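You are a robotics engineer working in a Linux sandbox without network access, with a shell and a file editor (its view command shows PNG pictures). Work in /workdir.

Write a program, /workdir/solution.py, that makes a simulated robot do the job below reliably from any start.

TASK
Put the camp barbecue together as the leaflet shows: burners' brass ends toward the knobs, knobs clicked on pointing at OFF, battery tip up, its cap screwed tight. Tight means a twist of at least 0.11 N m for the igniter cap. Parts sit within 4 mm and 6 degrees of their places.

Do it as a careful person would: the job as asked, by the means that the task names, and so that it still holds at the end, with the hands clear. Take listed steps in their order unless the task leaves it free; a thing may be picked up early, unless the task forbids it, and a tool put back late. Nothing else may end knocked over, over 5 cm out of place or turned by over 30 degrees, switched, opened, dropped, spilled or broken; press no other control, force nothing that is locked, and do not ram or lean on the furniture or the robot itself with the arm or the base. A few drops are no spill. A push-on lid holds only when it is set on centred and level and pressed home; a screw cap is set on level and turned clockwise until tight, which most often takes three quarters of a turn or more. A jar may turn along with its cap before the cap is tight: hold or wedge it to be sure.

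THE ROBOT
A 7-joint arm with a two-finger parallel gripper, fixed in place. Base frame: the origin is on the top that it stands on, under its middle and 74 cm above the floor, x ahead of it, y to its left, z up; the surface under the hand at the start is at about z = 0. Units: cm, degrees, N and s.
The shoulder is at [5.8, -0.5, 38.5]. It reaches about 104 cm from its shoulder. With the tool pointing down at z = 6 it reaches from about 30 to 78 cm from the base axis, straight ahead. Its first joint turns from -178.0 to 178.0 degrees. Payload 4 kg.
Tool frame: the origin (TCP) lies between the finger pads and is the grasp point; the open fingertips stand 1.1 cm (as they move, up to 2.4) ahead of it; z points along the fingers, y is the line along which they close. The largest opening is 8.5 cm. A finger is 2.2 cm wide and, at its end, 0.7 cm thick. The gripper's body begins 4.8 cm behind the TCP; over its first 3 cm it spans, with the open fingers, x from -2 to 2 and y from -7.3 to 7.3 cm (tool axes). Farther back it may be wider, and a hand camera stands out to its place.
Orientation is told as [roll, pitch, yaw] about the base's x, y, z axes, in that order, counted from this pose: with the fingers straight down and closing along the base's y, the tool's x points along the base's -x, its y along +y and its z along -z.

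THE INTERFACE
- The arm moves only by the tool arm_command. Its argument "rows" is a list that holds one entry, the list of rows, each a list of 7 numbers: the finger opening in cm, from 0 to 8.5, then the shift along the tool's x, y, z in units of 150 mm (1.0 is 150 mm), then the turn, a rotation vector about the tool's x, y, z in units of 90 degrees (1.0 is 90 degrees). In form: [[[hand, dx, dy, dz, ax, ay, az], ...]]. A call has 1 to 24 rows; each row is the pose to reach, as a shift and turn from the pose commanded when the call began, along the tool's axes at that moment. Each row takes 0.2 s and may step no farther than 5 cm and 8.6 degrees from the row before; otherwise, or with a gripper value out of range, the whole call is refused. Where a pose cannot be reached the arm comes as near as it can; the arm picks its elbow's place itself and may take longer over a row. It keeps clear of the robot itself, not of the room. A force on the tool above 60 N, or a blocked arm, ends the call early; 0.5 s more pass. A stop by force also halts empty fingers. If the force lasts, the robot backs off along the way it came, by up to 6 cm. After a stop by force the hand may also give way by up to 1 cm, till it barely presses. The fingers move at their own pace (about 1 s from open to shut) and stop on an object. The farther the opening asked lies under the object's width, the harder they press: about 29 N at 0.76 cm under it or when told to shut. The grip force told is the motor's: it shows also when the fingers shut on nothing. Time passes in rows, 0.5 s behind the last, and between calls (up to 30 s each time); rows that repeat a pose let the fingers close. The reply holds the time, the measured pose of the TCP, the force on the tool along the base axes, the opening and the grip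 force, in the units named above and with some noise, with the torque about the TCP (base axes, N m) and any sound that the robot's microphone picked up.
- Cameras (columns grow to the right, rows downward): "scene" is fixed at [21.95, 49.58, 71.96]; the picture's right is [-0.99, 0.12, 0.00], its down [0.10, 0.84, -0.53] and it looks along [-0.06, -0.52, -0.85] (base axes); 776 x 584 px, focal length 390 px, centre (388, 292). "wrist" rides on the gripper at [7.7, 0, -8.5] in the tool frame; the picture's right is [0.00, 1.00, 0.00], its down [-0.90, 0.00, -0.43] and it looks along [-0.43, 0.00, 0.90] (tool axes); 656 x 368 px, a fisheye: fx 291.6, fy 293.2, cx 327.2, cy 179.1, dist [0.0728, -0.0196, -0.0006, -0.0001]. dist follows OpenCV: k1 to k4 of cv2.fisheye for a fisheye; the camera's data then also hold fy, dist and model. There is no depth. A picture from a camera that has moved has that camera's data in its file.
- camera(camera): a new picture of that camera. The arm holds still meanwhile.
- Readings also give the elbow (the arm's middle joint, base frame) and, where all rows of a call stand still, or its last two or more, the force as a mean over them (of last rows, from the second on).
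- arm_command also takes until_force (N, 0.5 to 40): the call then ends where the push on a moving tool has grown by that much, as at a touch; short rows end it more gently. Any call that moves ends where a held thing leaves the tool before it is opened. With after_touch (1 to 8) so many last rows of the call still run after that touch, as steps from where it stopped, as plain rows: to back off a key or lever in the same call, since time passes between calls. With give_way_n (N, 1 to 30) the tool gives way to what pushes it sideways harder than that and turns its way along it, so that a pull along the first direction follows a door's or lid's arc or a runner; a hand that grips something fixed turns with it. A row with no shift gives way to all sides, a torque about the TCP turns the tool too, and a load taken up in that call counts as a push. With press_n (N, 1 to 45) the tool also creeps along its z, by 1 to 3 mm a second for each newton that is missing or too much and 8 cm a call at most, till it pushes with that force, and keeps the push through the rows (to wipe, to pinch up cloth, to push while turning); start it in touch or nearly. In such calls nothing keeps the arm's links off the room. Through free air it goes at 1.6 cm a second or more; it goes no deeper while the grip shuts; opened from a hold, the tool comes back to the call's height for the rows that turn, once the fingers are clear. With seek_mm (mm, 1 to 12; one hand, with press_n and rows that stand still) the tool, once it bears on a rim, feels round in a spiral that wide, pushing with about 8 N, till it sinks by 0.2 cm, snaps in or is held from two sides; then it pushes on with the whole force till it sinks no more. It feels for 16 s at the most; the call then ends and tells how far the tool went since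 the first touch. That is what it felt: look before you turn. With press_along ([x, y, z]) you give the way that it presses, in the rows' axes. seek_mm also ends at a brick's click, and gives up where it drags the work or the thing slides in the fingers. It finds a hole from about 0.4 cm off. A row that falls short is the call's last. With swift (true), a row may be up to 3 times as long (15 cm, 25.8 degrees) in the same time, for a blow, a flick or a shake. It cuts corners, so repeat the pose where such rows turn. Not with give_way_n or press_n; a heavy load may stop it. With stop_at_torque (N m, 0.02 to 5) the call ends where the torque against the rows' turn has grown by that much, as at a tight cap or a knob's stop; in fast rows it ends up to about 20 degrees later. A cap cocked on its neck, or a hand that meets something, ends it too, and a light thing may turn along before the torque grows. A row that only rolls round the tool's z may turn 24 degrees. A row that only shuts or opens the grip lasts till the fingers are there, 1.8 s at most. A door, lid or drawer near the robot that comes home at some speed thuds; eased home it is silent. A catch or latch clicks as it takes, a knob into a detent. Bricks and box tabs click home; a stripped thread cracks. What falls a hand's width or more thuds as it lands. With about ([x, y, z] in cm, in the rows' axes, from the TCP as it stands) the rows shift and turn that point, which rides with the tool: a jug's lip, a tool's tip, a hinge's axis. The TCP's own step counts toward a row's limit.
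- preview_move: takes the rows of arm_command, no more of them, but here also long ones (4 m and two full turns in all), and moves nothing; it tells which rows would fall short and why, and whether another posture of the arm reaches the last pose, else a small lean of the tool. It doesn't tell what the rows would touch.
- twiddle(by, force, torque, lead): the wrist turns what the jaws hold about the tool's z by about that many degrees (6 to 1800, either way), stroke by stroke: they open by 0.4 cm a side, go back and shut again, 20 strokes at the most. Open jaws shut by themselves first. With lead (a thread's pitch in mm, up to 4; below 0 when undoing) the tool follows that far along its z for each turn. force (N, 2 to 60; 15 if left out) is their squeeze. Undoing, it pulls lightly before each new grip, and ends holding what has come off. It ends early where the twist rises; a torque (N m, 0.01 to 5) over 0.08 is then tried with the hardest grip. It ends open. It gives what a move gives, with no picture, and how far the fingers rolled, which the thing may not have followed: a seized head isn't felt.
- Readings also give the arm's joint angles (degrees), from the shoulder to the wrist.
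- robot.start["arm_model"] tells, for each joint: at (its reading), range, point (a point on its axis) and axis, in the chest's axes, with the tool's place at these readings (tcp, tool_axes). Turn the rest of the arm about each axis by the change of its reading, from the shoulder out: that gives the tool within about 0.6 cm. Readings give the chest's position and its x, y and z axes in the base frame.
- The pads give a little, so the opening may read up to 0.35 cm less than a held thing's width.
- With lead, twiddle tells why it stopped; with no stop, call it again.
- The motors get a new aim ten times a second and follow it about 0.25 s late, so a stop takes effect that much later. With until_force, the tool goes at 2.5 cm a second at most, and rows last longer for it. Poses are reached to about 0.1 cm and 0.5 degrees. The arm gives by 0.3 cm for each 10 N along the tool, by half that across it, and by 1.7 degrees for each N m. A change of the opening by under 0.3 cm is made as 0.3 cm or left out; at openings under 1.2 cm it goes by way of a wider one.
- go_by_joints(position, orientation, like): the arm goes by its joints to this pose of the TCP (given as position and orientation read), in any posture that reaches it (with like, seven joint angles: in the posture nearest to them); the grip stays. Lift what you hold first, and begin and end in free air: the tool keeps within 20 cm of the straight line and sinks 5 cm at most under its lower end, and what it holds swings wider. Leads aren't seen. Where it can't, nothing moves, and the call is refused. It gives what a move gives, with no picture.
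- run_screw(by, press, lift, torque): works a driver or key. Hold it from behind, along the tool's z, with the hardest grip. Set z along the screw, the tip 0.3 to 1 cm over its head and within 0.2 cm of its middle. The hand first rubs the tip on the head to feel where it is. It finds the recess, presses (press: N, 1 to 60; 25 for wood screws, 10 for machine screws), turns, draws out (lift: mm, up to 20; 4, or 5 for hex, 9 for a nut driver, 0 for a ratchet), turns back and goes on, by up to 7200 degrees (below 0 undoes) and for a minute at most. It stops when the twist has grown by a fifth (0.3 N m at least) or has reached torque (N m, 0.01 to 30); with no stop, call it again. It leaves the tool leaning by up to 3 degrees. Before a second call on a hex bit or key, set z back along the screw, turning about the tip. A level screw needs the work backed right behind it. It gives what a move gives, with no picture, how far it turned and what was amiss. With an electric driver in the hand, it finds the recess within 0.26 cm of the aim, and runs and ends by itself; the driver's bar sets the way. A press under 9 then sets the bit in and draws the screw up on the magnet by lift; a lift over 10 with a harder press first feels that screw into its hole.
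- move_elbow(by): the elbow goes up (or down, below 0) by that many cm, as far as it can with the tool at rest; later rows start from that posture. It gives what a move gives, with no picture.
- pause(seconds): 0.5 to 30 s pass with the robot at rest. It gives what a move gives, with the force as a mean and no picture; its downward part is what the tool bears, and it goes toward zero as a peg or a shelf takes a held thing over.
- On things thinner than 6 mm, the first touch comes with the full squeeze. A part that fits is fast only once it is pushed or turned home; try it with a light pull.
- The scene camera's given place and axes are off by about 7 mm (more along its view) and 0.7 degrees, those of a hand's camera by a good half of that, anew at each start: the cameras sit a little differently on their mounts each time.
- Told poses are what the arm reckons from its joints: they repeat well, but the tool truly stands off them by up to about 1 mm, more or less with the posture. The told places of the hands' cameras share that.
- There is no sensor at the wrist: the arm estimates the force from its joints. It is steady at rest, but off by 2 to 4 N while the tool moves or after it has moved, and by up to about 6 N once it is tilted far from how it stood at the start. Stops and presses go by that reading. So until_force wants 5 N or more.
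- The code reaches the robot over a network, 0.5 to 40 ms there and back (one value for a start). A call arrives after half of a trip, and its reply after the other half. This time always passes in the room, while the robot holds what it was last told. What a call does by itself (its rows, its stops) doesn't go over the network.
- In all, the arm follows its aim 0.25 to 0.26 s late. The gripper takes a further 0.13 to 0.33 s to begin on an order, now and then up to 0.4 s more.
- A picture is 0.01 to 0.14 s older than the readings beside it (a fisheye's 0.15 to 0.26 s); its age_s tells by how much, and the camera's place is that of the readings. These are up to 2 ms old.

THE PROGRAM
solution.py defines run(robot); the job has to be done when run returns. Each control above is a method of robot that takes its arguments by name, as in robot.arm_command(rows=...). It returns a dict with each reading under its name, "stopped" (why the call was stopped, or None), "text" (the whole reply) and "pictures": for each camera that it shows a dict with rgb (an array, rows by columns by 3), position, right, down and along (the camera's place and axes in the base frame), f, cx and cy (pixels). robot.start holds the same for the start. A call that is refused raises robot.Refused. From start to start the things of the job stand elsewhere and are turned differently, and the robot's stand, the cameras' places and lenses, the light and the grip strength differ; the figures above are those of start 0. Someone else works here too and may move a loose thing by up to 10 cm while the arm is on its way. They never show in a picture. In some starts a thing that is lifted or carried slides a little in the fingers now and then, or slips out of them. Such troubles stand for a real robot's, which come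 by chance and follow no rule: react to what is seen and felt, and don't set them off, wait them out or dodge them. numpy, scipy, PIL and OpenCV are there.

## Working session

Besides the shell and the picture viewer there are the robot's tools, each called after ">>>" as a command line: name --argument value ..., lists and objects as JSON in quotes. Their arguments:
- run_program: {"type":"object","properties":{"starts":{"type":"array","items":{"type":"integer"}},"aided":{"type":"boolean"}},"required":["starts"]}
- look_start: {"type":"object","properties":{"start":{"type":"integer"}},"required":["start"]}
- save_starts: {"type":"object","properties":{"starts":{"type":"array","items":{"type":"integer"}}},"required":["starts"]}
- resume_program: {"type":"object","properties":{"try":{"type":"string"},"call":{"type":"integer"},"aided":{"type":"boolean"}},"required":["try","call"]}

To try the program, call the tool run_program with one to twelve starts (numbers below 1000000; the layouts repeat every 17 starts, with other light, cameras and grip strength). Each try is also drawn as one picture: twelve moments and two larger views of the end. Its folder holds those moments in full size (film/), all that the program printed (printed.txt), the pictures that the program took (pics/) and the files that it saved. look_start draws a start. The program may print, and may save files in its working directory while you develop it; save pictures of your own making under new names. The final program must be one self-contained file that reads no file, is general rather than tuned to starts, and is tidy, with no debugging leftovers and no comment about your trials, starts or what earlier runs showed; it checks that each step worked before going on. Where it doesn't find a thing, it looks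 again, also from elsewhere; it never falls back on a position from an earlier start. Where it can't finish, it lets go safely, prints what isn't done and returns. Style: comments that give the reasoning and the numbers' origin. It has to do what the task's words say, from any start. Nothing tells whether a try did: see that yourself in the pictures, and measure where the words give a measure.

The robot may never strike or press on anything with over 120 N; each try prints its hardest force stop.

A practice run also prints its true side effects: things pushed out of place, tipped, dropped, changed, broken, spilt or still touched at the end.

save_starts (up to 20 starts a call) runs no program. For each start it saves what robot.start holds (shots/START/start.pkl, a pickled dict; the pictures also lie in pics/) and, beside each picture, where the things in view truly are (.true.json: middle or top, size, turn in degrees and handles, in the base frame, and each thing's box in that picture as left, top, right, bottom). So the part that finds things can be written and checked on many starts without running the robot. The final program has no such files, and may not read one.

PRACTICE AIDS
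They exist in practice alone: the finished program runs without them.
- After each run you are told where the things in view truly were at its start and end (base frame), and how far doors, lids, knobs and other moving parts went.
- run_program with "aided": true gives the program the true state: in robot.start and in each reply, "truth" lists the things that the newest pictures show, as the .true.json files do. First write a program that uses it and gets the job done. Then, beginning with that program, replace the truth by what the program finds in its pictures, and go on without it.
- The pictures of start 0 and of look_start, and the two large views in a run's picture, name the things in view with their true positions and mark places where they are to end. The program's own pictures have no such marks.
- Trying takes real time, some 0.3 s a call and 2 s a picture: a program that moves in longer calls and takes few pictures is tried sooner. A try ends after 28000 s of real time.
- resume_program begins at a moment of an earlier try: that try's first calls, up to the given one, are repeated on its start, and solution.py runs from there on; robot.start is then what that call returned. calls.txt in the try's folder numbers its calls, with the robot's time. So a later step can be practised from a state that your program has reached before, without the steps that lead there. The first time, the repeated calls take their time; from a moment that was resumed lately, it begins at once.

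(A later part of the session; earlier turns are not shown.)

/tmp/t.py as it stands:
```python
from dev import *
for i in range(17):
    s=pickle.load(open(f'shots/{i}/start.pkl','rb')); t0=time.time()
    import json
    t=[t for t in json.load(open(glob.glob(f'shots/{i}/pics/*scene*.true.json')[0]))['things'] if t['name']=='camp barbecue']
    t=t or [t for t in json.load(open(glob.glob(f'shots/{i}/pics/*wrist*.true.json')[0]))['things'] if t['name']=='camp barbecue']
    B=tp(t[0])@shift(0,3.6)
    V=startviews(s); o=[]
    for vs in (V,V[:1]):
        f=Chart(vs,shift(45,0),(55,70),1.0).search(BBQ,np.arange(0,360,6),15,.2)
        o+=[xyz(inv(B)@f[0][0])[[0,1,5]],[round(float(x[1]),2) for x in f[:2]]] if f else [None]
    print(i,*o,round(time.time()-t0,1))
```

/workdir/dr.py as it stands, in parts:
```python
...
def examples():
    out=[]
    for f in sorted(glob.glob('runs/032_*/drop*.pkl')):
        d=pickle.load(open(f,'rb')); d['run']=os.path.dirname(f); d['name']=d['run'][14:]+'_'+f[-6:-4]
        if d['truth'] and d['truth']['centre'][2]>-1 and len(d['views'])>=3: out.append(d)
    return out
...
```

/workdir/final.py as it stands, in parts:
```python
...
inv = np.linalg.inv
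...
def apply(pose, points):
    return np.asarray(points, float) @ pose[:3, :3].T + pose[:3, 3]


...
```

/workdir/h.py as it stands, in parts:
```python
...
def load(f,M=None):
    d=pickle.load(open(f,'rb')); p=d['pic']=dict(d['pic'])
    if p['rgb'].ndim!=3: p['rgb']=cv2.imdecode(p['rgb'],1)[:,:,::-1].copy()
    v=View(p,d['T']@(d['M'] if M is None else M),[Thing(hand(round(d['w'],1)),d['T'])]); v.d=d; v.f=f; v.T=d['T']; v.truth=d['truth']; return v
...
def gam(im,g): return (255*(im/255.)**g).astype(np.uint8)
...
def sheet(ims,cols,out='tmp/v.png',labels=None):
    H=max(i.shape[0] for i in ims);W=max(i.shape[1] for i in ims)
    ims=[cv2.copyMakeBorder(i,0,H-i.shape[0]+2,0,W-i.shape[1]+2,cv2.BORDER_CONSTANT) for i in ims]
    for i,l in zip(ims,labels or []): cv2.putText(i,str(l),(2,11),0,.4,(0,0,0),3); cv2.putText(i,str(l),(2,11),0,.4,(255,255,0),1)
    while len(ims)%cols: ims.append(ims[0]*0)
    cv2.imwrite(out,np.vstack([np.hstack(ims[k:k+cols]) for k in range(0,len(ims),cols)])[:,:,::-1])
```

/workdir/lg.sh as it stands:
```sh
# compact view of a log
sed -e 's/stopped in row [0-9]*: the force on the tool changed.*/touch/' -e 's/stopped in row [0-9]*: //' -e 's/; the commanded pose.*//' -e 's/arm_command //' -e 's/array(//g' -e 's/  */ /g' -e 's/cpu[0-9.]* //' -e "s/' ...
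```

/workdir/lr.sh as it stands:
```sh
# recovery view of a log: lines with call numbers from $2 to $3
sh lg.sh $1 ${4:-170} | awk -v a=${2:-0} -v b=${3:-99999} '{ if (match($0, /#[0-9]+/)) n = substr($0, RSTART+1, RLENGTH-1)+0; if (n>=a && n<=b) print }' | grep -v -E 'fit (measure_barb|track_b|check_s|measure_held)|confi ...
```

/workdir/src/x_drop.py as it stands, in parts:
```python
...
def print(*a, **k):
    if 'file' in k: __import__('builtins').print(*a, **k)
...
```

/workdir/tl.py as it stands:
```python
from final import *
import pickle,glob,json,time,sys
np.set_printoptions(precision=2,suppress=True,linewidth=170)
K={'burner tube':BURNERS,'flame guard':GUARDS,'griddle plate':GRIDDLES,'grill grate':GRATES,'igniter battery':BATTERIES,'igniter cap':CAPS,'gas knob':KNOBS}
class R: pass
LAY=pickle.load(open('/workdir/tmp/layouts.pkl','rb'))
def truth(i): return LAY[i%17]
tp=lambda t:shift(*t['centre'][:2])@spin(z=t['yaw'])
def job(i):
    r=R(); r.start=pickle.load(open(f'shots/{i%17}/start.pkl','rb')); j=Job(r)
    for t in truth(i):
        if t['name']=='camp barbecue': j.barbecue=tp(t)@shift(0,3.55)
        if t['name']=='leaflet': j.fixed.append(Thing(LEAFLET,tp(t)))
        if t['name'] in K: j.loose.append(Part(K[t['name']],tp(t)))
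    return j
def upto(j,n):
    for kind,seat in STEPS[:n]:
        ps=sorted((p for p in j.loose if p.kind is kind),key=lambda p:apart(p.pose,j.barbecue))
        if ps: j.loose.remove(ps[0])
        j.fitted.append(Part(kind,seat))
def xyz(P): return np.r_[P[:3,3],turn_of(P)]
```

```bash
cd /workdir; cat tmp/slips.py; python tmp/slips.py 2>&1 | tail -50; cat h.py; cat tmp/hn.py; cat t.py
```

```text
import glob,re,sys
for f in sorted(glob.glob('runs/*/log.txt')):
    L=open(f).read().split('\n'); takes=sum('take #' in l for l in L)
    for i,l in enumerate(L):
        if 'left the tool' in l and 'SETBACK' not in l or 'slipped out' in l:
            tk=[x for x in L[:i] if 'take #' in x][-1:]; pl=[x for x in L[:i] if 'plan #' in x and 'None' not in x][-1:]
            m=re.search(r"\('([a-z ]+)'",pl[0]) if pl else None
            print(f[5:-8],m and m.group(1),'|',tk and re.sub(r' +',' ',tk[0]),'|',re.sub(r' +',' ',l).replace('arm_command','').replace('stopped in','')[:70])
021_start5 flame guard |  take #172 t241 cpu0.1 4.41 25.1 |  174  {} [42.4, 5.45, 16.39] 2.12  row 7: the held thing left the tool
021_start5 flame guard |  take #234 t344 cpu0.1 4.41 24.3 |  386  {} [49.62, 14.29, 5.85] 3.15  row 4: the held thing left the too
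021_start5 flame guard |  take #448 t684 cpu0.2 4.33 24.1 |  457  {'until_force': 7} [32.45, -0.59, 11.11] 0.21  row 5: the held t
026_start103 burner | [] |  50  {} [34.87, 25.96, 6.22] 0.0  row 4: the held thing left the tool;
026_start105 burner |  take #117 t167 cpu0.1 2.18 43.3 |  118  {} [43.27, 26.12, 14.91] 0.0  row 6: the held thing left the too
026_start112 flame guard |  take #188 t279 cpu0.1 4.4 42.0 |  189  {} [15.98, 32.93, 15.91] 3.16 thud  row 8: the held thing left t
026_start117 flame guard |  take #114 t150 cpu0.1 2.21 33.7 |  144  {} [29.17, 36.55, 5.88] 0.0  row 1: the held thing left the tool
026_start118 grate |  take #255 t399 cpu0.1 0.36 24.7 |  315  {} [72.32, -13.19, 5.72] 3.47  row 4: the held thing left the to
026_start118 grate |  take #374 t570 cpu0.1 4.65 27.4 |  375  {} [72.51, -13.27, 13.8] 2.83  row 4: the held thing left the to
028_start7 burner |  take #168 t267 cpu0.1 2.21 27.1 |  171  {} [28.49, 18.28, 6.39] 0.0  row 5: the held thing left the tool
030_start11 burner |  take #152 t231 cpu0.1 2.2 36.6 |  153  {} [38.22, 29.33, 13.64] 0.0  row 5: the held thing left the too
030_start11 burner |  take #227 t366 cpu0.1 2.2 35.6 |  228  {} [37.99, 29.67, 11.84] 0.0  row 4: the held thing left the too
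031_start119 flame guard |  take #213 t303 cpu0.1 4.4 35.6 |  214  {} [19.1, 36.18, 14.93] 2.81 thud  row 11: the held thing left t
031_start119 grate |  take #410 t604 cpu0.1 4.64 36.2 |  412  {} [34.24, -6.3, 15.17] 3.43  row 15: the held thing left the to
031_start120 grate |  take #312 t479 cpu0.1 4.63 27.7 |  314  {} [56.7, -5.4, 15.82] 2.47  row 2: the held thing left the tool
031_start120 grate |  take #404 t624 cpu0.1 4.63 28.0 |  542  {} [74.66, -16.92, 5.96] 3.48  row 4: the held thing left the to
031_start125 grate |  take #402 t596 cpu0.1 4.64 31.6 |  405  {} [33.44, 1.48, 15.8] 2.62  row 9: the held thing left the tool
034_start131 burner |  take #51 t92 cpu0.3 2.2 36.9 |  52  {} [32.94, 25.19, 11.06] 0.0  row 5: the held thing left the tool
034_start132 burner |  take #50 t83 cpu0.3 2.2 41.8 |  297  {'until_force': 15} [24.6, 23.36, 5.35] 0.0  row 6: the held thi
034_start132 burner |  take #877 t1765 cpu0.3 2.2 41.5 |  943  {} [37.63, -18.06, 16.13] 0.0  row 7: the held thing left the to
from tl import *
import os
def load(f,M=None):
    d=pickle.load(open(f,'rb')); p=d['pic']=dict(d['pic'])
    if p['rgb'].ndim!=3: p['rgb']=cv2.imdecode(p['rgb'],1)[:,:,::-1].copy()
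    v=View(p,d['T']@(d['M'] if M is None else M),[Thing(hand(round(d['w'],1)),d['T'])]); v.d=d; v.f=f; v.T=d['T']; v.truth=d['truth']; return v
def files(run,tag): return sorted(glob.glob(f'{run}/v*_{tag}.pkl'))
def tpose(t): return shift(*t['centre'][:2],max(t['foot_top_z'][0],0) if t['foot_top_z'][0]>.3 else 0)@spin(z=t['yaw'])
RUNS=sorted(glob.glob('runs/02[015]_*'))
def gam(im,g): return (255*(im/255.)**g).astype(np.uint8)
def draw(v,items,box=None,k=3,g=1,reach=2,pad=12):
    M=[(P,)+v.match(sh,P,reach) for sh,P in items]
    pts=np.vstack([v.project(apply(m[0],sh.points[m[1]])) for m,(sh,_) in zip(M,items)]); W=np.concatenate([m[4] for m in M])
    if box is None:
        lo=np.clip(pts.min(0)-pad,0,None).astype(int); hi=np.minimum(pts.max(0)+pad,[656,368]).astype(int)
    else: lo,hi=np.array(box[:2]),np.array(box[2:])
    im=cv2.resize(gam(v.picture['rgb'][lo[1]:hi[1],lo[0]:hi[0]],g),None,fx=k,fy=k,interpolation=cv2.INTER_CUBIC)
    for p,w in zip(pts,W):
        q=(p-lo+.5)*k-.5; cv2.circle(im,(int(round(q[0])),int(round(q[1]))),1,(0,255,0) if w>.4 else (0,200,255) if w>.08 else (255,0,255),-1)
    return im
def sheet(ims,cols,out='tmp/v.png',labels=None):
    H=max(i.shape[0] for i in ims);W=max(i.shape[1] for i in ims)
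    ims=[cv2.copyMakeBorder(i,0,H-i.shape[0]+2,0,W-i.shape[1]+2,cv2.BORDER_CONSTANT) for i in ims]
    for i,l in zip(ims,labels or []): cv2.putText(i,str(l),(2,11),0,.4,(0,0,0),3); cv2.putText(i,str(l),(2,11),0,.4,(255,255,0),1)
    while len(ims)%cols: ims.append(ims[0]*0)
    cv2.imwrite(out,np.vstack([np.hstack(ims[k:k+cols]) for k in range(0,len(ims),cols)])[:,:,::-1])
import sys; sys.path.insert(0,'.')
from dr import *
NM={v:k for k,v in K.items()}
def context(d):
    return [Thing(BARBECUE,d['B']),Thing(STAND,SAME)]+[Thing(LEAFLET,p) for p in d['fixed']]+[Thing(k.shape,d['B']@s) for k,s in STEPS[:d['fitted']]]+[Thing(KN[n].shape,P) for n,P in d['loose']]
for d in examples()[int(sys.argv[1])::2]:
    if d['truth']['tilt']<3 and d['truth']['centre'][2]<3: continue
    vs=views(d); T={tuple(t['centre']):t for v in vs for t in v.truth}
    for v in vs: v.unblinded; v.blinds.append(Thing(BARBECUE,d['B']))
    row=[]; things=context(d); t0=time.time()
    for kind in [KN[d['kind']]]*2+[k for k in KN.values() if k.name!=d['kind']][int(d['name'][:2])%3::3]:
        q,P=hunt(kind.shape,vs,d['slip'],things); c=apply(P,kind.shape.middle)
        t=min(T.values(),key=lambda t:np.linalg.norm(c-t['centre'])); e=np.linalg.norm(c-t['centre'])
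        ok=e<.6 and t['name']==NM[kind]
        row.append(f"{kind.name[-5:]} {q:.2f} "+(f"+{tilt(P)-t['tilt']:.0f}" if ok else 'NO'+(t['name'][-4:] if e<1.5 else '')))
        if ok: things.append(Thing(kind.shape,P))
    print(d['name'],' | '.join(row),'%.0fs'%(time.time()-t0),flush=True)
from tl import *
for i in (map(int,sys.argv[1:]) if sys.argv[1:] else range(17)):
    j=job(i); o=[];t0=time.time()
    for kind,seat in STEPS:
        ps=sorted((p for p in j.loose if p.kind is kind),key=lambda p:apart(p.pose,j.barbecue)); pl=j.plan(ps,kind.grasps,functools.partial(j.seating,seat))
        if pl:
            p,g,place=pl; room=j.room(p.pose@g.pose,g.opening,but=p); j.loose.remove(p)
            o.append(f'{kind.name[:3]}'+(f'p{180-tilt(g.pose):.0f}' if tilt(g.pose)<179 else '')+(f'r{tilt(place):.0f}' if tilt(place)>1 else '')+('B' if g.width==3.38 else '')+(f'({room:.1f})' if room<.8 else ''))
        else:
            o.append(kind.name[:3].upper()+'-'*len(ps)); 
            try: L=j.landing(ps[0]); o[-1]+=str((inv(j.barbecue)@L)[:2,3].round())+f'{apart(L,ps[0].pose):.0f}'
            except Setback as e: o[-1]+='X'
            if ps: j.loose.remove(ps[0])
        j.fitted.append(Part(kind,seat))
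    print(i,*o,round(time.time()-t0))
```

```bash
cd /workdir; sh lr.sh runs/034_start133 0 99999 150 | grep -v -E 'remeasure #|descend #|take #' | head -110
```

```text
 survey #36 t48 burne[ 20.7 -16.8 3.8] burne[ 32.2 -19. -7. ] burne[ 25.7 -20.3 0.6] [-42.1 11.1 0. ] MISSING [] leads []
 plan #36 t48 ('burner', [ 32.2, -19. , -7. ]), 'w2.2 at[0. 0.] yaw90 pitch0 lean0 rest0 cost0.0 room0.8', [-9. , 0. , 4.5, 0. , 6. , 0. ]))
 check_seat #65 t104 ===== 1
 plan #65 t104 ('burner', [ 25.7, -20.3, 0.6]), 'w2.2 at[0. 0.] yaw90 pitch0 lean0 rest0 cost0.0 room0.7', [0. , 0. , 4.4, 0. , 0. , 0. ]))
DROP 1 burner [ 25.7 -20.3 3.5] 78
 survey #120 t188 burne[ 20.9 -16.5 3.7] [-42.1 10.7 -0. ] MISSING ['burner', 'knob'] leads [(0, [26.0, -20.0]), ((1), [26.0, -20.0]), (np.int
 HUNT #136 v30 n4 burner at [ 26. -20. 4.] sure 0.62 [ 25.8 -20.1 0.5] tilt 1 | true off 0.3 tilt 0 
 HUNT #151 v34 n4 knob at [ 6. -28. 1.] sure 0.68 [ 6.2 -28.3 1.1] tilt 0 | true off 0.3 tilt 0 
 plan #151 t261 ('burner', [ 25.8, -20.1, -0.7]), 'w2.2 at[0. 2.] yaw90 pitch0 lean0 rest0 cost0.1 room0.8', [0. , 0. , 4.4, 0. , 0. , 0. ]))
 check_seat #180 t316 ===== 2
RESULT 1 burner True 115
 plan #180 t316 ('burner', [ 20.9, -16.5, 3.7]), 'w2.2 at[ 0. -2.] yaw90 pitch0 lean0 rest0 cost0.1 room0.8', [ 9. , 0. , 4.5, 0. , -6. , 0. ]))
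!! SETBACK remeasure 185 the burner is no longer where it lay [35.17 19.32 6.23] 3.53 [ 21. -18. 6.]
 survey #227 t389 burne[ 28.5 -19.1 9. ] [-42.1 11.1 -0. ] MISSING [] leads []
 plan #227 t389 ('burner', [ 28.5, -19.1, 9. ]), 'w2.2 at[0. 0.] yaw90 pitch0 lean0 rest0 cost0.0 room0.8', [ 9. , 0. , 4.5, 0. , -9. , 0. ]))
 check_seat #258 t444 ===== 3
 plan #258 t444 ('flame guard', [ 38.9, -13.7, 0.6]), 'w4.4 at[0. 0.] yaw90 pitch0 lean0 rest0 cost0.0 room0.8', [-9. , 0. , 6.6, 0. , 0. , 0. ]))
DROP 3 flame guard [ 25.8 -18.9 13.5] 271
 272 {} [32.03, 23.07, 15.9] 6.95 thud 
 survey #313 t527 flame[ 46.3 -15.5 174.4] flame[ 59.2 -5.9 126.6] [-42.1 11.1 -0. ] MISSING ['flame guard', 'knob'] leads [(0, [26.0, -19.0]), (np.in
 HUNT #329 v68 n4 flame guard at [ 26. -19. 8.] sure 0.47 [ 25.7 -18.7 0.8] tilt 0 | true off 0.3 tilt 0 
 HUNT #344 v72 n4 flame guard at [ 26. -19. 1.] sure 0.45 [ 25.8 -18.8 0.9] tilt 0 | true off 0.3 tilt 0 
 HUNT #360 v76 n4 knob at [ 6. -28. 1.] sure 0.68 [ 6.2 -28.3 1. ] tilt 0 | true off 0.4 tilt 0 
 plan #360 t630 ('flame guard', [ 25.8, -18.8, -2.7]), 'w4.4 at[0. 0.] yaw90 pitch0 lean0 rest0 cost0.0 room0.8', [-9. , 0. , 6.6, 0. , 0. , 0. ]))
 check_seat #390 t686 ===== 4
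RESULT 3 flame guard True 132
 plan #390 t686 ('flame guard', [ 46.3, -15.5, 174.4]), 'w4.4 at[0. 0.] yaw90 pitch0 lean0 rest0 cost0.0 room0.8', [ 0. , 0. , 6.6, 0. , 0. , 180. ]))
 check_seat #423 t749 ===== 5
 plan #423 t749 ('flame guard', [ 59.2, -5.9, 126.6]), 'w4.4 at[0. 0.3] yaw90 pitch15 lean15 rest0 cost0.1 room0.8', [ 9. , 0. , 6.6, 0. , 0. , 180. ]
 check_seat #458 t820 ===== 6
 plan #458 t820 ('griddle', [-22.6, -20.2, 1. ]), 'w0.3 at[4.2 0. ] yaw90 pitch0 lean0 rest0 cost0.0 room0.8', [-9. , 0. , 9.2, 0. , 0. , 0. ]))
 check_seat #488 t865 ===== 7
 plan #488 t865 ('grate', [-36.4, -10.8, 6. ]), 'w4.64 at[0. 0.] yaw90 pitch0 lean0 rest0 cost0.0 room0.8', [0. , 0. , 9.1, 0. , 0. , 0. ]))
 check_seat #517 t907 ===== 8
 plan #517 t907 None
 drag #527 t928 [ 65.84 -21.33 6.32]
 survey #567 t984 grate[-36.2 -13. 78. ] [-42.1 11.1 -0. ] MISSING ['knob'] leads [((2), [6.0, -28.0]), ((2), [49.0, 33.0]), (
 HUNT #582 v106 n4 knob at [ 6. -28. 1.] sure 0.68 [ 6.1 -28.3 1. ] tilt 0 | true off 0.4 tilt 0 
 plan #582 t1016 ('grate', [-36.2, -13. , 78. ]), 'w4.64 at[-0. -0.2] yaw90 pitch8 lean8 rest0 cost0.1 room0.8', [9. , 0. , 9.1, 0. , 0. , 0. ]))
 check_seat #613 t1072 ===== 9
 plan #613 t1072 ('battery', [14.1, 14. , 0. ]), 'w1.36 at[-0.8 0.4] yaw152 pitch37 lean37 rest0 cost0.4 room0.4', [ 10.3, -13. , 6.8, 0. , 0. , -30. 
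DROP 9 battery [13.7 11.8 13.5] 626
 627 {} [18.72, -7.74, 19.28] 3.88 thud 
 survey #669 t1159 [-42.4 11.1 -0. ] MISSING ['battery'] leads [(0, [14.0, 12.0]), ((2), [51.0, 30.0]), ((2), [53.0, 19.0]), (
 HUNT #682 v124 n3 battery at [14. 12. 8.] sure 0.33 [10.8 11.2 2.3] tilt 138 | true off 1.7 tilt 90 [10.3 10.8 0.7]
 HUNT #694 v127 n3 battery at [11. 11. 2.] sure 0.27 [10.8 11.1 1.9] tilt 49 | true off 1.3 tilt 90 [10.3 10.8 0.7]
!! SETBACK take_stock 694 there is no free way [23.52 -3.28 17.97] 8.51 [13. 5. 18.]
 survey #736 t1275 [-42.4 11.1 -0. ] MISSING ['battery'] leads [((2), [53.0, 20.0]), ((2), [61.0, 27.0]), ((2), [51.0, 25.0]),
!! SETBACK take_stock 742 there is no free way [-18.23 19.79 17.91] 8.51 [58. 20. 18.]
!! SETBACK measure_barbecue 745 there is no free way [-18.75 20.16 21.38] 8.51 [59. 20. 21.]
!! SETBACK measure_barbecue 748 there is no free way [-19.22 20.6 24.82] 8.51 [60. 20. 25.]
!! SETBACK measure_barbecue 751 there is no free way [-19.71 20.96 28.24] 8.51 [60. 20. 28.]
 survey #790 t1365 [-42.1 10.7 0. ] MISSING ['battery', 'knob'] leads [((2), [61.0, 27.0]), ((2), [51.0, 25.0]), ((2), [53.0, 
 HUNT #806 v154 n4 knob at [ 0. -28. 1.] sure 0.67 [ 0.5 -27.8 1.1] tilt 0 | true off 0.3 tilt 0 
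!! SETBACK take_stock 806 there is no free way [51.02 13.3 18.03] 8.51 [ 6. -26. 18.]
RESULT 9 battery False 193
 survey #847 t1454 ignit[ 10.4 -23. 0. ] [-42.1 10.7 0. ] MISSING ['knob', 'knob', 'knob'] leads [((2), [70.0, 35.0]), ((2), [-71.0, -
 HUNT #862 v169 n4 knob at [ -8. -22. 1.] sure 0.64 [ -8. -21.5 0.9] tilt 1 | true off 0.5 tilt 0 [ -8. -21.4 1.4]
 HUNT #878 v173 n4 knob at [ 6. -28. 1.] sure 0.58 [ 0.6 -27.7 0.9] tilt 0 | true off 0.6 tilt 0 [ 0.7 -27.8 1.4]
 HUNT #894 v177 n4 knob at [ 1. -28. 1.] sure 0.62 [ 0.7 -27.9 0.9] tilt 0 | true off 0.5 tilt 0 [ 0.7 -27.8 1.4]
 HUNT #909 v181 n4 knob at [ 1. -28. 1.] sure 0.57 [ 6.5 -28.4 0.8] tilt 1 | true off 0.6 tilt 0 [ 6.4 -28.2 1.4]
 HUNT #925 v185 n4 knob at [ 6. -28. 1.] sure 0.62 [ 6.4 -28.2 0.9] tilt 1 | true off 0.5 tilt 0 [ 6.4 -28.2 1.4]
 plan #925 t1618 ('igniter cap', [ 10.4, -23. , 0. ]), 'w2.96 at[0. 0.] yaw60 pitch0 lean0 rest0 cost0.0 room0.8', [ 10.3, -13. , 10.3, 0. , 0. , 30. 
DROP 10 igniter cap [ 9.6 -16.5 13.5] 938
 survey #980 t1706 [-42.1 11.1 -0. ] MISSING ['igniter cap', 'knob', 'knob', 'knob'] leads [(0, [9.0, -17.0]), (0, [-8.0, -21.0]), (0, [0.0, -28.0]), 
 HUNT #995 v201 n4 igniter cap at [ 9. -17. 8.] sure 0.78 [ 9.5 -16.5 10.8] tilt 1 | true off 0.3 tilt 0 
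 HUNT #1010 v205 n4 knob at [ -8. -21. 1.] sure 0.69 [ -8.2 -21.4 1.1] tilt 0 | true off 0.3 tilt 0 
 HUNT #1027 v209 n4 knob at [ 0. -28. 1.] sure 0.68 [ 6.1 -28.4 1.1] tilt 1 | true off 0.4 tilt 0 
 HUNT #1042 v213 n4 knob at [ 6. -28. 1.] sure 0.68 [ 6.1 -28.3 1. ] tilt 1 | true off 0.4 tilt 0 
 HUNT #1058 v217 n4 knob at [ 6. -28. 1.] sure 0.69 [ 0.4 -27.8 1.1] tilt 1 | true off 0.3 tilt 0 
 HUNT #1073 v221 n4 knob at [ 0. -28. 1.] sure 0.67 [ 0.4 -27.8 1. ] tilt 0 | true off 0.4 tilt 0 
 plan #1073 t1898 ('igniter cap', [ 9.5, -16.5, 128.9]), 'w2.96 at[0. 0.] yaw120 pitch0 lean1 rest0 cost0.0 room0.7', [ 10.3, -13. , 10.3, 0. , 0. , -
 1094 twiddle {'by': 540, 'force': 20, 'torque': 0.2, 'lead': 2} [38.42, 7.9, 13.18] 4.48 540.0
 1095 twiddle {'by': 540, 'force': 20, 'torque': 0.2, 'lead': 2} [38.39, 7.93, 12.91] 4.48 the twist at the wrist rose to the torque asked for 505.0
 check_seat #1103 t2035 ===== 11
RESULT 10 igniter cap True 294
 plan #1103 t2035 ('knob', [ 0.4, -27.9, 90.8]), 'w1.2 at[0. 0.] yaw90 pitch0 lean0 rest0 cost0.0 room0.8', [-10.5, -13. , 9.8, 0. , 0. , 0. ]))
 1126 {'press_n': 22, 'seek_mm': 5} [53.13, -6.81, 13.5] 1.22 snap it sank and bears again, or is held from two sides
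 check_seat #1133 t2085 ===== 12
 plan #1133 t2085 ('knob', [ 6.1, -28.3, -82.5]), 'w1.2 at[0. 0.] yaw90 pitch0 lean0 rest0 cost0.0 room0.8', [ -4. , -13. , 9.8, 0. , 0. , 0. ]))
DROP 12 knob [ -1.8 -17. 13.5] 1147
 survey #1189 t2167 [-42.1 10.7 -0. ] MISSING ['knob', 'knob'] leads [(0, [-2.0, -17.0]), ((2), [-8.0, -22.0]), ((2), [71.0, 35.0]), (
 HUNT #1204 v242 n4 knob at [ -2. -17. 8.] sure 0.57 [ -8.2 -21.3 0.9] tilt 0 | true off 0.5 tilt 0 [ -8. -21.4 1.4]
 HUNT #1219 v246 n4 knob at [ -8. -21. 1.] sure 0.63 [ -8. -21.4 1. ] tilt 0 | true off 0.5 tilt 0 
 HUNT #1234 v250 n4 knob at [ -8. -21. 1.] sure 0.00 [ -8.1 -21.4 1.4] tilt 7 | true off 0.1 tilt 0 
 HUNT #1249 v254 n4 knob at [ -8. -22. 1.] sure 0.19 [-11.5 -8.2 11.8] tilt 60 | true off 5.3 tilt 0 [-10.2 -13.3 11.2]
!! SETBACK take_stock 1251 the arm fell short of its aim [-7.84 33.79 22.1 ] 8.47 [61. 3. 22.]
 survey #1290 t2361 [-42.4 11.1 0. ] MISSING ['knob', 'knob'] leads [((2), [71.0, 35.0]), ((2), [52.0, 32.0]), ((2), [72.0, -2
 HUNT #1305 v269 n4 knob at [ -8. -21. 1.] sure 0.64 [ -8. -21.4 1. ] tilt 0 | true off 0.4 tilt 0 
!! SETBACK take_stock 1307 the arm fell short of its aim [-7.86 33.98 21.96] 8.47 [61. 3. 22.]
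 survey #1346 t2458 [-41.7 10.4 2. ] MISSING ['knob', 'knob'] leads [((2), [71.0, 35.0]), ((2), [52.0, 33.0]), ((2), [72.0, -2
 HUNT #1361 v284 n4 knob at [ -8. -21. 1.] sure 0.64 [ -8. -21.4 0.9] tilt 0 | true off 0.5 tilt 0 [ -8. -21.4 1.4]
!! SETBACK take_stock 1363 the arm fell short of its aim [-7.65 34.04 22.04] 8.47 [61. 3. 22.]
 survey #1403 t2557 [-42.1 10.7 0. ] MISSING ['knob', 'knob'] leads [((2), [71.0, 35.0]), ((2), [52.0, 32.0]), ((2), [72.0, -2
 HUNT #1418 v299 n4 knob at [ -8. -21. 1.] sure 0.69 [ -8.1 -21.4 1. ] tilt 1 | true off 0.4 tilt 0 
!! SETBACK take_stock 1420 the arm fell short of its aim [-8.07 33.86 21.03] 8.47 [61. 3. 21.]
 survey #1460 t2657 [-42.1 10.4 -0. ] MISSING ['knob', 'knob'] leads [((2), [71.0, 35.0]), ((2), [52.0, 33.0]), ((2), [72.0, -
 HUNT #1475 v314 n4 knob at [ -8. -21. 1.] sure 0.63 [ -8. -21.4 0.9] tilt 1 | true off 0.5 tilt 0 [ -8. -21.4 1.4]
!! SETBACK take_stock 1477 the arm fell short of its aim [-8.59 33.49 20.99] 8.47 [61. 4. 21.]
!! SETBACK withdraw 1479 the arm fell short of its aim [-8.72 33.73 22.77] 8.47 [62. 4. 23.]
RESULT 12 knob False 346
!! SETBACK withdraw 1481 the arm fell short of its aim [-8.71 33.72 22.75] 8.47 [62. 4. 23.]
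!! SETBACK withdraw 1483 the arm fell short of its aim [-8.71 33.72 22.75] 8.47 [62. 4. 23.]
```

```bash
cd /workdir; sh lr.sh runs/034_start134 0 99999 150 | grep -v -E 'remeasure #|descend #|take #' | head -70; cat tl.py dr.py
```

```text
 survey #40 t66 burne[ 25.1 -16.8 -5.2] burne[ 19.8 -18.7 1. ] burne[ 30.2 -16.5 -4.5] [-43.1 17.3 2. ] MISSING [] leads []
 plan #40 t66 ('burner', [ 25.1, -16.8, -5.2]), 'w2.2 at[0. 0.] yaw90 pitch0 lean0 rest0 cost0.0 room0.8', [-9. , 0. , 4.5, 0. , 6. , 0. ]))
 check_seat #69 t121 ===== 1
 plan #69 t121 ('burner', [ 30.2, -16.5, -4.5]), 'w2.2 at[0. 0.] yaw90 pitch0 lean0 rest0 cost0.0 room0.8', [0. , 0. , 4.4, 0. , 0. , 0. ]))
DROP 1 burner [ 13.6 -13.9 13.5] 82
 survey #126 t211 burne[ 19.8 -18.6 1.2] [-42.7 17.3 2. ] MISSING ['burner'] leads [(0, [14.0, -14.0])]
 HUNT #141 v30 n4 burner at [ 14. -14. 8.] sure 0.48 [ 13.6 -14.3 10.6] tilt 6 | true off 0.1 tilt 6 
 plan #141 t246 ('burner', [ 13.6, -14.2, -2.5]), 'w2.2 at[ 0. -0.7] yaw-90 pitch30 lean36 rest0 cost0.3 room0.5', [0. , 0. , 4.4, 0. , 0. , 0. ]))
 check_seat #167 t294 ===== 2
RESULT 1 burner True 98
 plan #167 t294 ('burner', [ 19.8, -18.6, 1.2]), 'w2.2 at[ 0. -2.] yaw90 pitch0 lean0 rest0 cost0.1 room0.8', [ 9. , 0. , 4.5, 0. , -6. , 0. ]))
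DROP 2 burner [ 19.9 -18.6 7. ] 183
 survey #227 t389 [-42.7 17. 2. ] MISSING ['burner'] leads [(0, [20.0, -19.0]), ((1), [20.0, -19.0])]
 HUNT #243 v48 n4 burner at [ 20. -19. 8.] sure 0.49 [ 19.9 -18.6 0.8] tilt 0 | true off 0.1 tilt 0 
 HUNT #259 v52 n4 burner at [ 20. -19. 1.] sure 0.47 [ 19.9 -18.6 0.7] tilt 2 | true off 0.1 tilt 0 
 plan #259 t462 ('burner', [ 20. , -18.6, 1.1]), 'w2.2 at[ 0. -2.] yaw-90 pitch0 lean0 rest0 cost0.1 room0.8', [ 9. , 0. , 4.5, 0. , -6. , 0. ]))
!! SETBACK remeasure 264 the burner is no longer where it lay [44.09 27.87 6.17] 3.48 [ 20. -21. 6.]
 survey #306 t538 burne[ 25.2 -14.1 1.1] [-42.7 17. 2. ] MISSING [] leads []
 plan #306 t538 ('burner', [ 25.2, -14.1, 1.1]), 'w2.2 at[0. 0.] yaw90 pitch0 lean0 rest0 cost0.0 room0.8', [ 9. , 0. , 4.5, 0. , -6. , 0. ]))
 check_seat #334 t588 ===== 3
RESULT 2 burner True 167
 plan #334 t588 ('flame guard', [ 36.6, -16.3, -1.8]), 'w4.4 at[0. 0.] yaw90 pitch0 lean0 rest0 cost0.0 room0.8', [-9. , 0. , 6.6, 0. , 0. , 0. ]))
DROP 3 flame guard [-9. -4.8 13.5] 348
 survey #390 t677 flame[ 44.6 -16.9 13.8] flame[ 57. -13.6 155.3] [-43.1 17.3 2. ] MISSING ['flame guard'] leads [(0, [-9.0, -5.0])]
 HUNT #405 v83 n4 flame guard at [-9. -5. 8.] sure 0.31 [-9. -3.4 8.9] tilt 25 | true off 0.1 tilt 25 
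 plan #405 t711 ('flame guard', [ -9. , -3.9, -175.6]), 'w4.4 at[0. 0.] yaw90 pitch0 lean25 rest0 cost0.0 room0.6', [ -9. , 0. , 6.6, 0. , 0. , 180. ]
 check_seat #432 t757 ===== 4
RESULT 3 flame guard True 98
 plan #432 t757 ('flame guard', [ 44.6, -16.9, 13.8]), 'w4.4 at[0. 0.] yaw90 pitch0 lean0 rest0 cost0.0 room0.8', [0. , 0. , 6.6, 0. , 0. , 0. ]))
 check_seat #463 t809 ===== 5
 plan #463 t809 ('flame guard', [ 57. , -13.6, 155.3]), 'w4.4 at[0. 0.] yaw90 pitch0 lean0 rest0 cost0.0 room0.8', [ 9. , 0. , 6.6, 0. , 0. , 180. ]))
DROP 5 flame guard [11.9 -0.9 13.5] 481
 survey #523 t910 [-43.1 17.3 2. ] MISSING ['flame guard'] leads [(0, [12.0, -1.0])]
 HUNT #539 v104 n4 flame guard at [12. -1. 8.] sure 0.33 [ 7.2 -1.5 7.5] tilt 46 | true off 0.1 tilt 47 
 HUNT #555 v108 n4 flame guard at [ 7. -1. 8.] sure 0.34 [ 7.2 -1.5 7.5] tilt 47 | true off 0.1 tilt 47 
 plan #555 t982 None
 plan #555 t982 None
!! SETBACK rearrange 555 there is no room for the fingers at the flame guard [34.1 7.64 22.47] 8.53 [13. 1. 22.]
 survey #595 t1047 [-43.1 17. 2. ] MISSING ['flame guard'] leads [(0, [7.0, -1.0])]
 HUNT #610 v123 n4 flame guard at [ 7. -1. 8.] sure 0.34 [ 7.2 -1.4 7.5] tilt 47 | true off 0.1 tilt 47 
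 plan #610 t1080 None
 plan #610 t1080 None
!! SETBACK rearrange 610 there is no room for the fingers at the flame guard [34.1 7.65 22.44] 8.53 [13. 1. 22.]
 survey #646 t1137 [-42.7 17.3 4. ] MISSING ['flame guard'] leads [(0, [7.0, -1.0]), ((2), [46.0, 17.0])]
 HUNT #661 v137 n4 flame guard at [ 7. -1. 8.] sure 0.35 [ 7.2 -1.5 7.6] tilt 47 | true off 0.1 tilt 47 
 plan #661 t1173 None
 plan #661 t1173 None
!! SETBACK rearrange 661 there is no room for the fingers at the flame guard [34.06 7.66 22.47] 8.53 [13. 1. 22.]
 survey #701 t1233 [-42.7 17. 2. ] MISSING ['flame guard'] leads [(0, [7.0, -1.0])]
 HUNT #716 v152 n4 flame guard at [ 7. -1. 8.] sure 0.34 [ 7.2 -1.5 7.6] tilt 47 | true off 0.1 tilt 47 
 plan #716 t1266 None
 plan #716 t1266 None
!! SETBACK rearrange 716 there is no room for the fingers at the flame guard [34.08 7.7 22.46] 8.53 [13. 1. 22.]
 survey #756 t1327 [-43.1 17. 2. ] MISSING ['flame guard'] leads [(0, [7.0, -1.0])]
 HUNT #772 v167 n4 flame guard at [ 7. -1. 8.] sure 0.34 [ 7.2 -1.5 7.5] tilt 47 | true off 0.1 tilt 47 
 plan #772 t1360 None
 plan #772 t1360 None
!! SETBACK rearrange 772 there is no room for the fingers at the flame guard [34.05 7.7 22.45] 8.53 [13. 1. 22.]
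 survey #812 t1422 [-43.1 17.7 2. ] MISSING ['flame guard'] leads [(0, [7.0, -2.0])]
 HUNT #827 v182 n4 flame guard at [ 7. -2. 7.] sure 0.34 [ 7.2 -1.5 7.8] tilt 47 | true off 0.3 tilt 47 
 plan #827 t1454 None
 plan #827 t1454 None
!! SETBACK rearrange 827 there is no room for the fingers at the flame guard [34.08 7.67 22.43] 8.53 [13. 1. 22.]
RESULT 5 flame guard False 364
from final import *
import pickle,glob,json,time,sys
np.set_printoptions(precision=2,suppress=True,linewidth=170)
K={'burner tube':BURNERS,'flame guard':GUARDS,'griddle plate':GRIDDLES,'grill grate':GRATES,'igniter battery':BATTERIES,'igniter cap':CAPS,'gas knob':KNOBS}
class R: pass
LAY=pickle.load(open('/workdir/tmp/layouts.pkl','rb'))
def truth(i): return LAY[i%17]
tp=lambda t:shift(*t['centre'][:2])@spin(z=t['yaw'])
def job(i):
    r=R(); r.start=pickle.load(open(f'shots/{i%17}/start.pkl','rb')); j=Job(r)
    for t in truth(i):
        if t['name']=='camp barbecue': j.barbecue=tp(t)@shift(0,3.55)
        if t['name']=='leaflet': j.fixed.append(Thing(LEAFLET,tp(t)))
        if t['name'] in K: j.loose.append(Part(K[t['name']],tp(t)))
    return j
def upto(j,n):
    for kind,seat in STEPS[:n]:
        ps=sorted((p for p in j.loose if p.kind is kind),key=lambda p:apart(p.pose,j.barbecue))
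        if ps: j.loose.remove(ps[0])
        j.fitted.append(Part(kind,seat))
def xyz(P): return np.r_[P[:3,3],turn_of(P)]
from h import *
KN={k.name:k for k,_ in STEPS}
def examples():
    out=[]
    for f in sorted(glob.glob('runs/032_*/drop*.pkl')):
        d=pickle.load(open(f,'rb')); d['run']=os.path.dirname(f); d['name']=d['run'][14:]+'_'+f[-6:-4]
        if d['truth'] and d['truth']['centre'][2]>-1 and len(d['views'])>=3: out.append(d)
    return out
def views(d):
    vs=[load(glob.glob(f"{d['run']}/v{k:03d}_*.pkl")[0]) for k in d['views']]
    return vs
def crop(v,c,r=9,size=160,g=.7,im=None):
    p=v.project(np.array([c]))[0]; R=int(r*290/np.linalg.norm(v.pose[:3,3]-c))
    M=np.array([[size/2/R,0,size/2-p[0]*size/2/R],[0,size/2/R,size/2-p[1]*size/2/R]])
    return cv2.warpAffine(gam(v.picture['rgb'],g),M,(size,size),flags=cv2.INTER_CUBIC),M
```

```bash
cd /workdir; export OMP_NUM_THREADS=1; cat > tmp/a.py <<'E'
import sys; sys.path.insert(0,'.')
from dr import *
ims=[]
for run,ks in (('runs/034_start132',(44,45)),('runs/034_start134',(105,106)),('runs/034_start131',(73,75))):
    for k in ks:
        v=load(glob.glob(f'{run}/v{k:03d}_*.pkl')[0]); ims.append(gam(v.picture['rgb'],.7))
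sheet(ims,2)
for d in examples():
    t=d['truth']; print(d['name'],d['kind'][:7],'from',apply(inv(d['B']),d['slip']).round(),'to',apply(inv(d['B']),t['centre']).round(1),'tilt',t['tilt'])
E
python tmp/a.py | grep -E 'burner|flame|gri|gra'
```

```text
Traceback (most recent call last):
  File "/workdir/tmp/a.py", line 9, in <module>
    t=d['truth']; print(d['name'],d['kind'][:7],'from',apply(inv(d['B']),d['slip']).round(),'to',apply(inv(d['B']),t['centre']).round(1),'tilt',t['tilt'])
                                                       ~~~~~^^^^^^^^^^^^^^^^^^^^^^^
  File "/workdir/final.py", line 43, in apply
    return np.asarray(points, float) @ pose[:3, :3].T + pose[:3, 3]
           ~~~~~~~~~~~~~~~~~~~~~~~~~~^~~~~~~~~~~~~~~~
ValueError: matmul: Input operand 1 has a mismatch in its core dimension 0, with gufunc signature (n?,k),(k,m?)->(n?,m?) (size 3 is different from 4)
```

View /workdir/tmp/v.png

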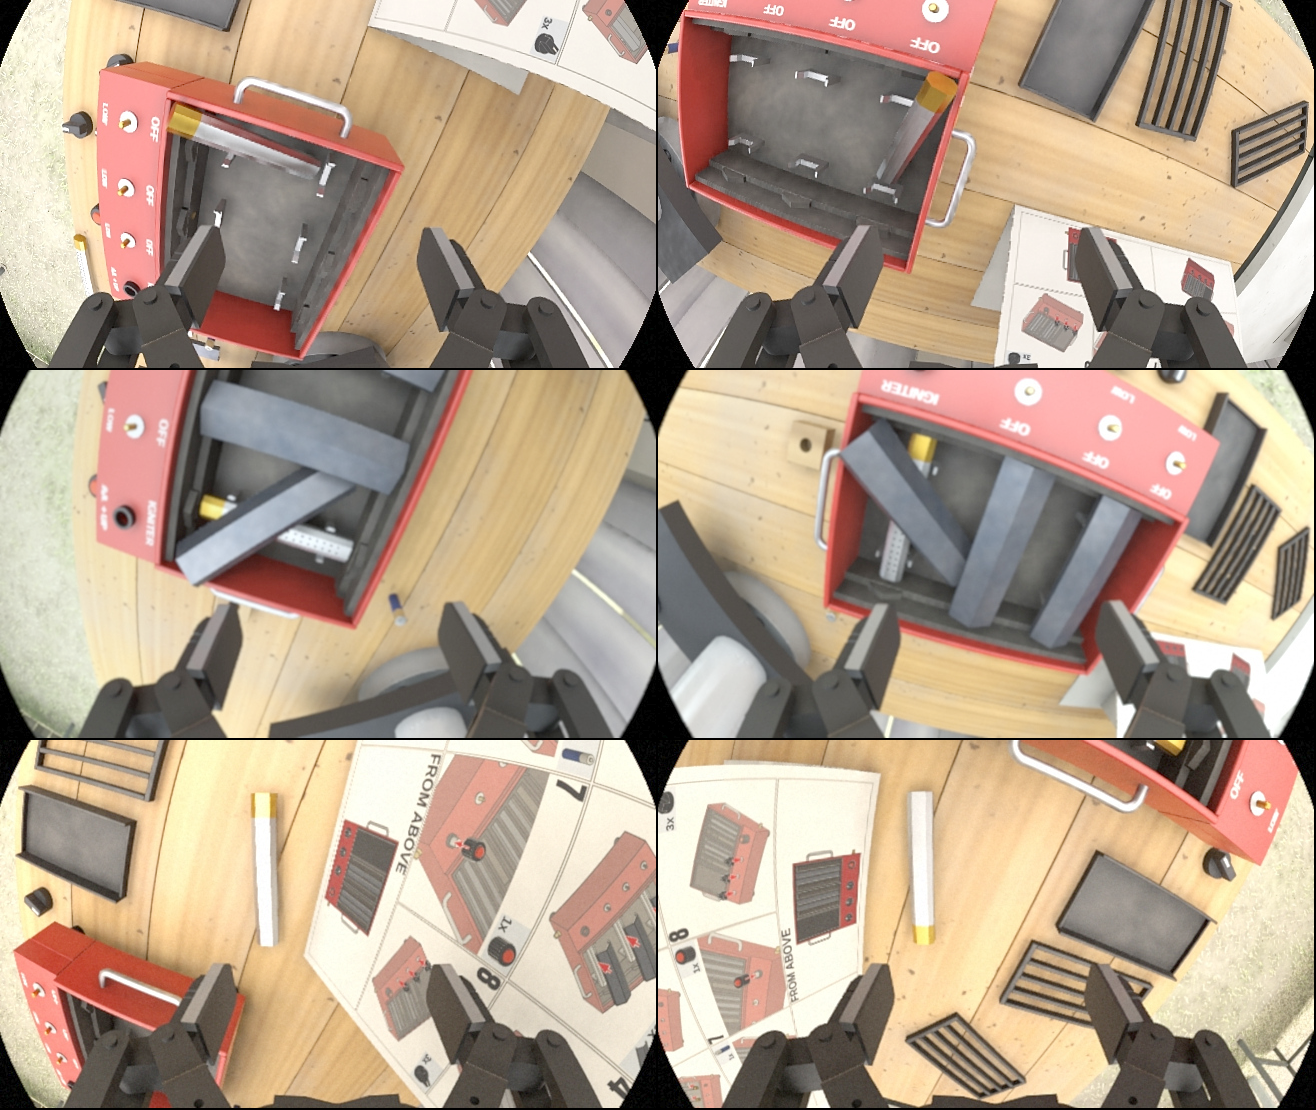

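```bash
cd /workdir; export OMP_NUM_THREADS=1; cat > tmp/a.py <<'E'
import sys; sys.path.insert(0,'.')
from dr import *
for d in examples():
    t=d['truth']; print(d['name'],d['kind'][:7],'from',(inv(d['B'])@d['slip'])[:3,3].round(),'to',apply(inv(d['B']),t['centre']).round(1),'tilt',t['tilt'])
E
python tmp/a.py | grep -E 'burner|flame|gri|gra' | sort -k2,2; python -c "import mujoco" 2>&1 | tail -1; which gcc cc g++ tcc clang; python -c "import numba" 2>&1 | tail -1;  grep -E '^(36[6-9]|37[0-1]) ' runs/034_start131/err.txt | cut -c1-160
```

```text
19_02 burner from [ 9. -5. 14.] to [11.3 -3.1  7.6] tilt 147
20_01 burner from [ 8. -9. 14.] to [ 8.4 -9.5 11.2] tilt 4
20_02 burner from [11. -1. 13.] to [10.6  0.2  4.9] tilt 48
24_01 burner from [ 9. -9. 14.] to [  9.  -10.7  11.2] tilt 0
24_02 burner from [10. -8. 13.] to [ 5.9 -1.3  5.3] tilt 146
25_00 burner from [  7. -13.  14.] to [  6.8 -13.3  10.8] tilt 6
25_01 burner from [ 6. -8. 13.] to [ 4.9 -8.8 12.8] tilt 12
26_02 burner from [ 9. -5. 13.] to [11.7 -2.   7.2] tilt 152
27_01 burner from [  3. -10.  13.] to [  4.4 -10.7  11.1] tilt 7
27_02 burner from [10. -6. 13.] to [10.3 -2.6  7.4] tilt 32
30_02 burner from [ 11. -15.  13.] to [ 17.1 -18.6   0.8] tilt 180
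17_05 flame g from [ 9.  5. 14.] to [9.1 3.  8.9] tilt 24
18_03 flame g from [-9. -5. 14.] to [-9.3 -3.7  9. ] tilt 26
18_04 flame g from [ 9. -5. 14.] to [ 8.4 -4.8  8.8] tilt 28
19_03 flame g from [ 28. -13.  14.] to [ 24.5 -13.2   1.1] tilt 0
19_04 flame g from [ 41. -10.  14.] to [39.8 -9.8  1.1] tilt 0
20_04 flame g from [33. -6. 14.] to [29.4 -3.3  1.1] tilt 0
21_03 flame g from [-2. -1. 14.] to [0.9 1.4 7. ] tilt 22
21_04 flame g from [ 5. -0. 13.] to [ 5.6 -1.2  7.8] tilt 9
21_05 flame g from [ 32. -10.  14.] to [32.3 -7.4  1.1] tilt 0
25_04 flame g from [22. -7. 13.] to [22.7 -7.1  0.9] tilt 152
25_05 flame g from [ 37. -10.  14.] to [ 36.9 -10.1   1.1] tilt 0
26_03 flame g from [ 19. -13.  13.] to [ 20.5 -14.8   6. ] tilt 39
26_04 flame g from [ 20. -14.  14.] to [23.1 -9.8  1.1] tilt 178
27_03 flame g from [ 39. -18.  14.] to [ 39.4 -18.4   1.1] tilt 0
30_03 flame g from [ 37. -16.  13.] to [ 38.7 -21.1   1.1] tilt 0
29_07 grate from [-6. -9. 14.] to [-6.3 -9.3 12.6] tilt 22
31_07 grate from [-12. -12.  13.] to [-11.5 -13.9  11. ] tilt 16
17_06 griddle from [-21. -11.  13.] to [-23.  -11.    1.1] tilt 0
18_06 griddle from [-18. -15.  13.] to [-22.9 -19.6   1.1] tilt 0
19_06 griddle from [-23.  -7.  14.] to [-22.9  -8.2   1.1] tilt 0
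20_06 griddle from [-22. -11.  13.] to [-22.  -10.9   5.3] tilt 26
21_06 griddle from [-19. -16.  13.] to [-23.6 -15.1   1.1] tilt 0
24_06 griddle from [-23.  -9.  13.] to [-23.6  -9.3   1.1] tilt 0
29_06 griddle from [-9. -5. 13.] to [-8.9 -4.8 11. ] tilt 8
31_06 griddle from [-10.  -5.  13.] to [-8.4 -3.9 11. ] tilt 9
ModuleNotFoundError: No module named 'numba'
366 grip take [0. 0. 0.] err [0.1  0.01 0.05] [0.  0.  0.1] [-45  63  -4 117  20 -39  -3] 674.5 
367 follow creep [0.  0.  3.5] err [ 0.07  0.08 -0.05] [0.2 0.1 0. ] [-46  58  -5 119  21 -35  -4] 676.6 
370 rest withdraw [0. 0. 0.] err [-0.03 -0.04 -0.03] [-0.2  0.1  0.1] [-95  47 -31  74 -16  96 -50] 688.5 
371 follow withdraw [0.  0.  3.5] err [ 0.02 -0.03  0.01] [-0.3  0.1  0.1] [-94  44 -31  72 -18 100 -52] 689.8 which: no gcc in (/usr/local/sbin:/usr/local/bin:/usr/sbin:/usr/bin:/sbin:/bin)
which: no cc in (/usr/local/sbin:/usr/local/bin:/usr/sbin:/usr/bin:/sbin:/bin)
which: no g++ in (/usr/local/sbin:/usr/local/bin:/usr/sbin:/usr/bin:/sbin:/bin)
which: no tcc in (/usr/local/sbin:/usr/local/bin:/usr/sbin:/usr/bin:/sbin:/bin)
which: no clang in (/usr/local/sbin:/usr/local/bin:/usr/sbin:/usr/bin:/sbin:/bin)
```

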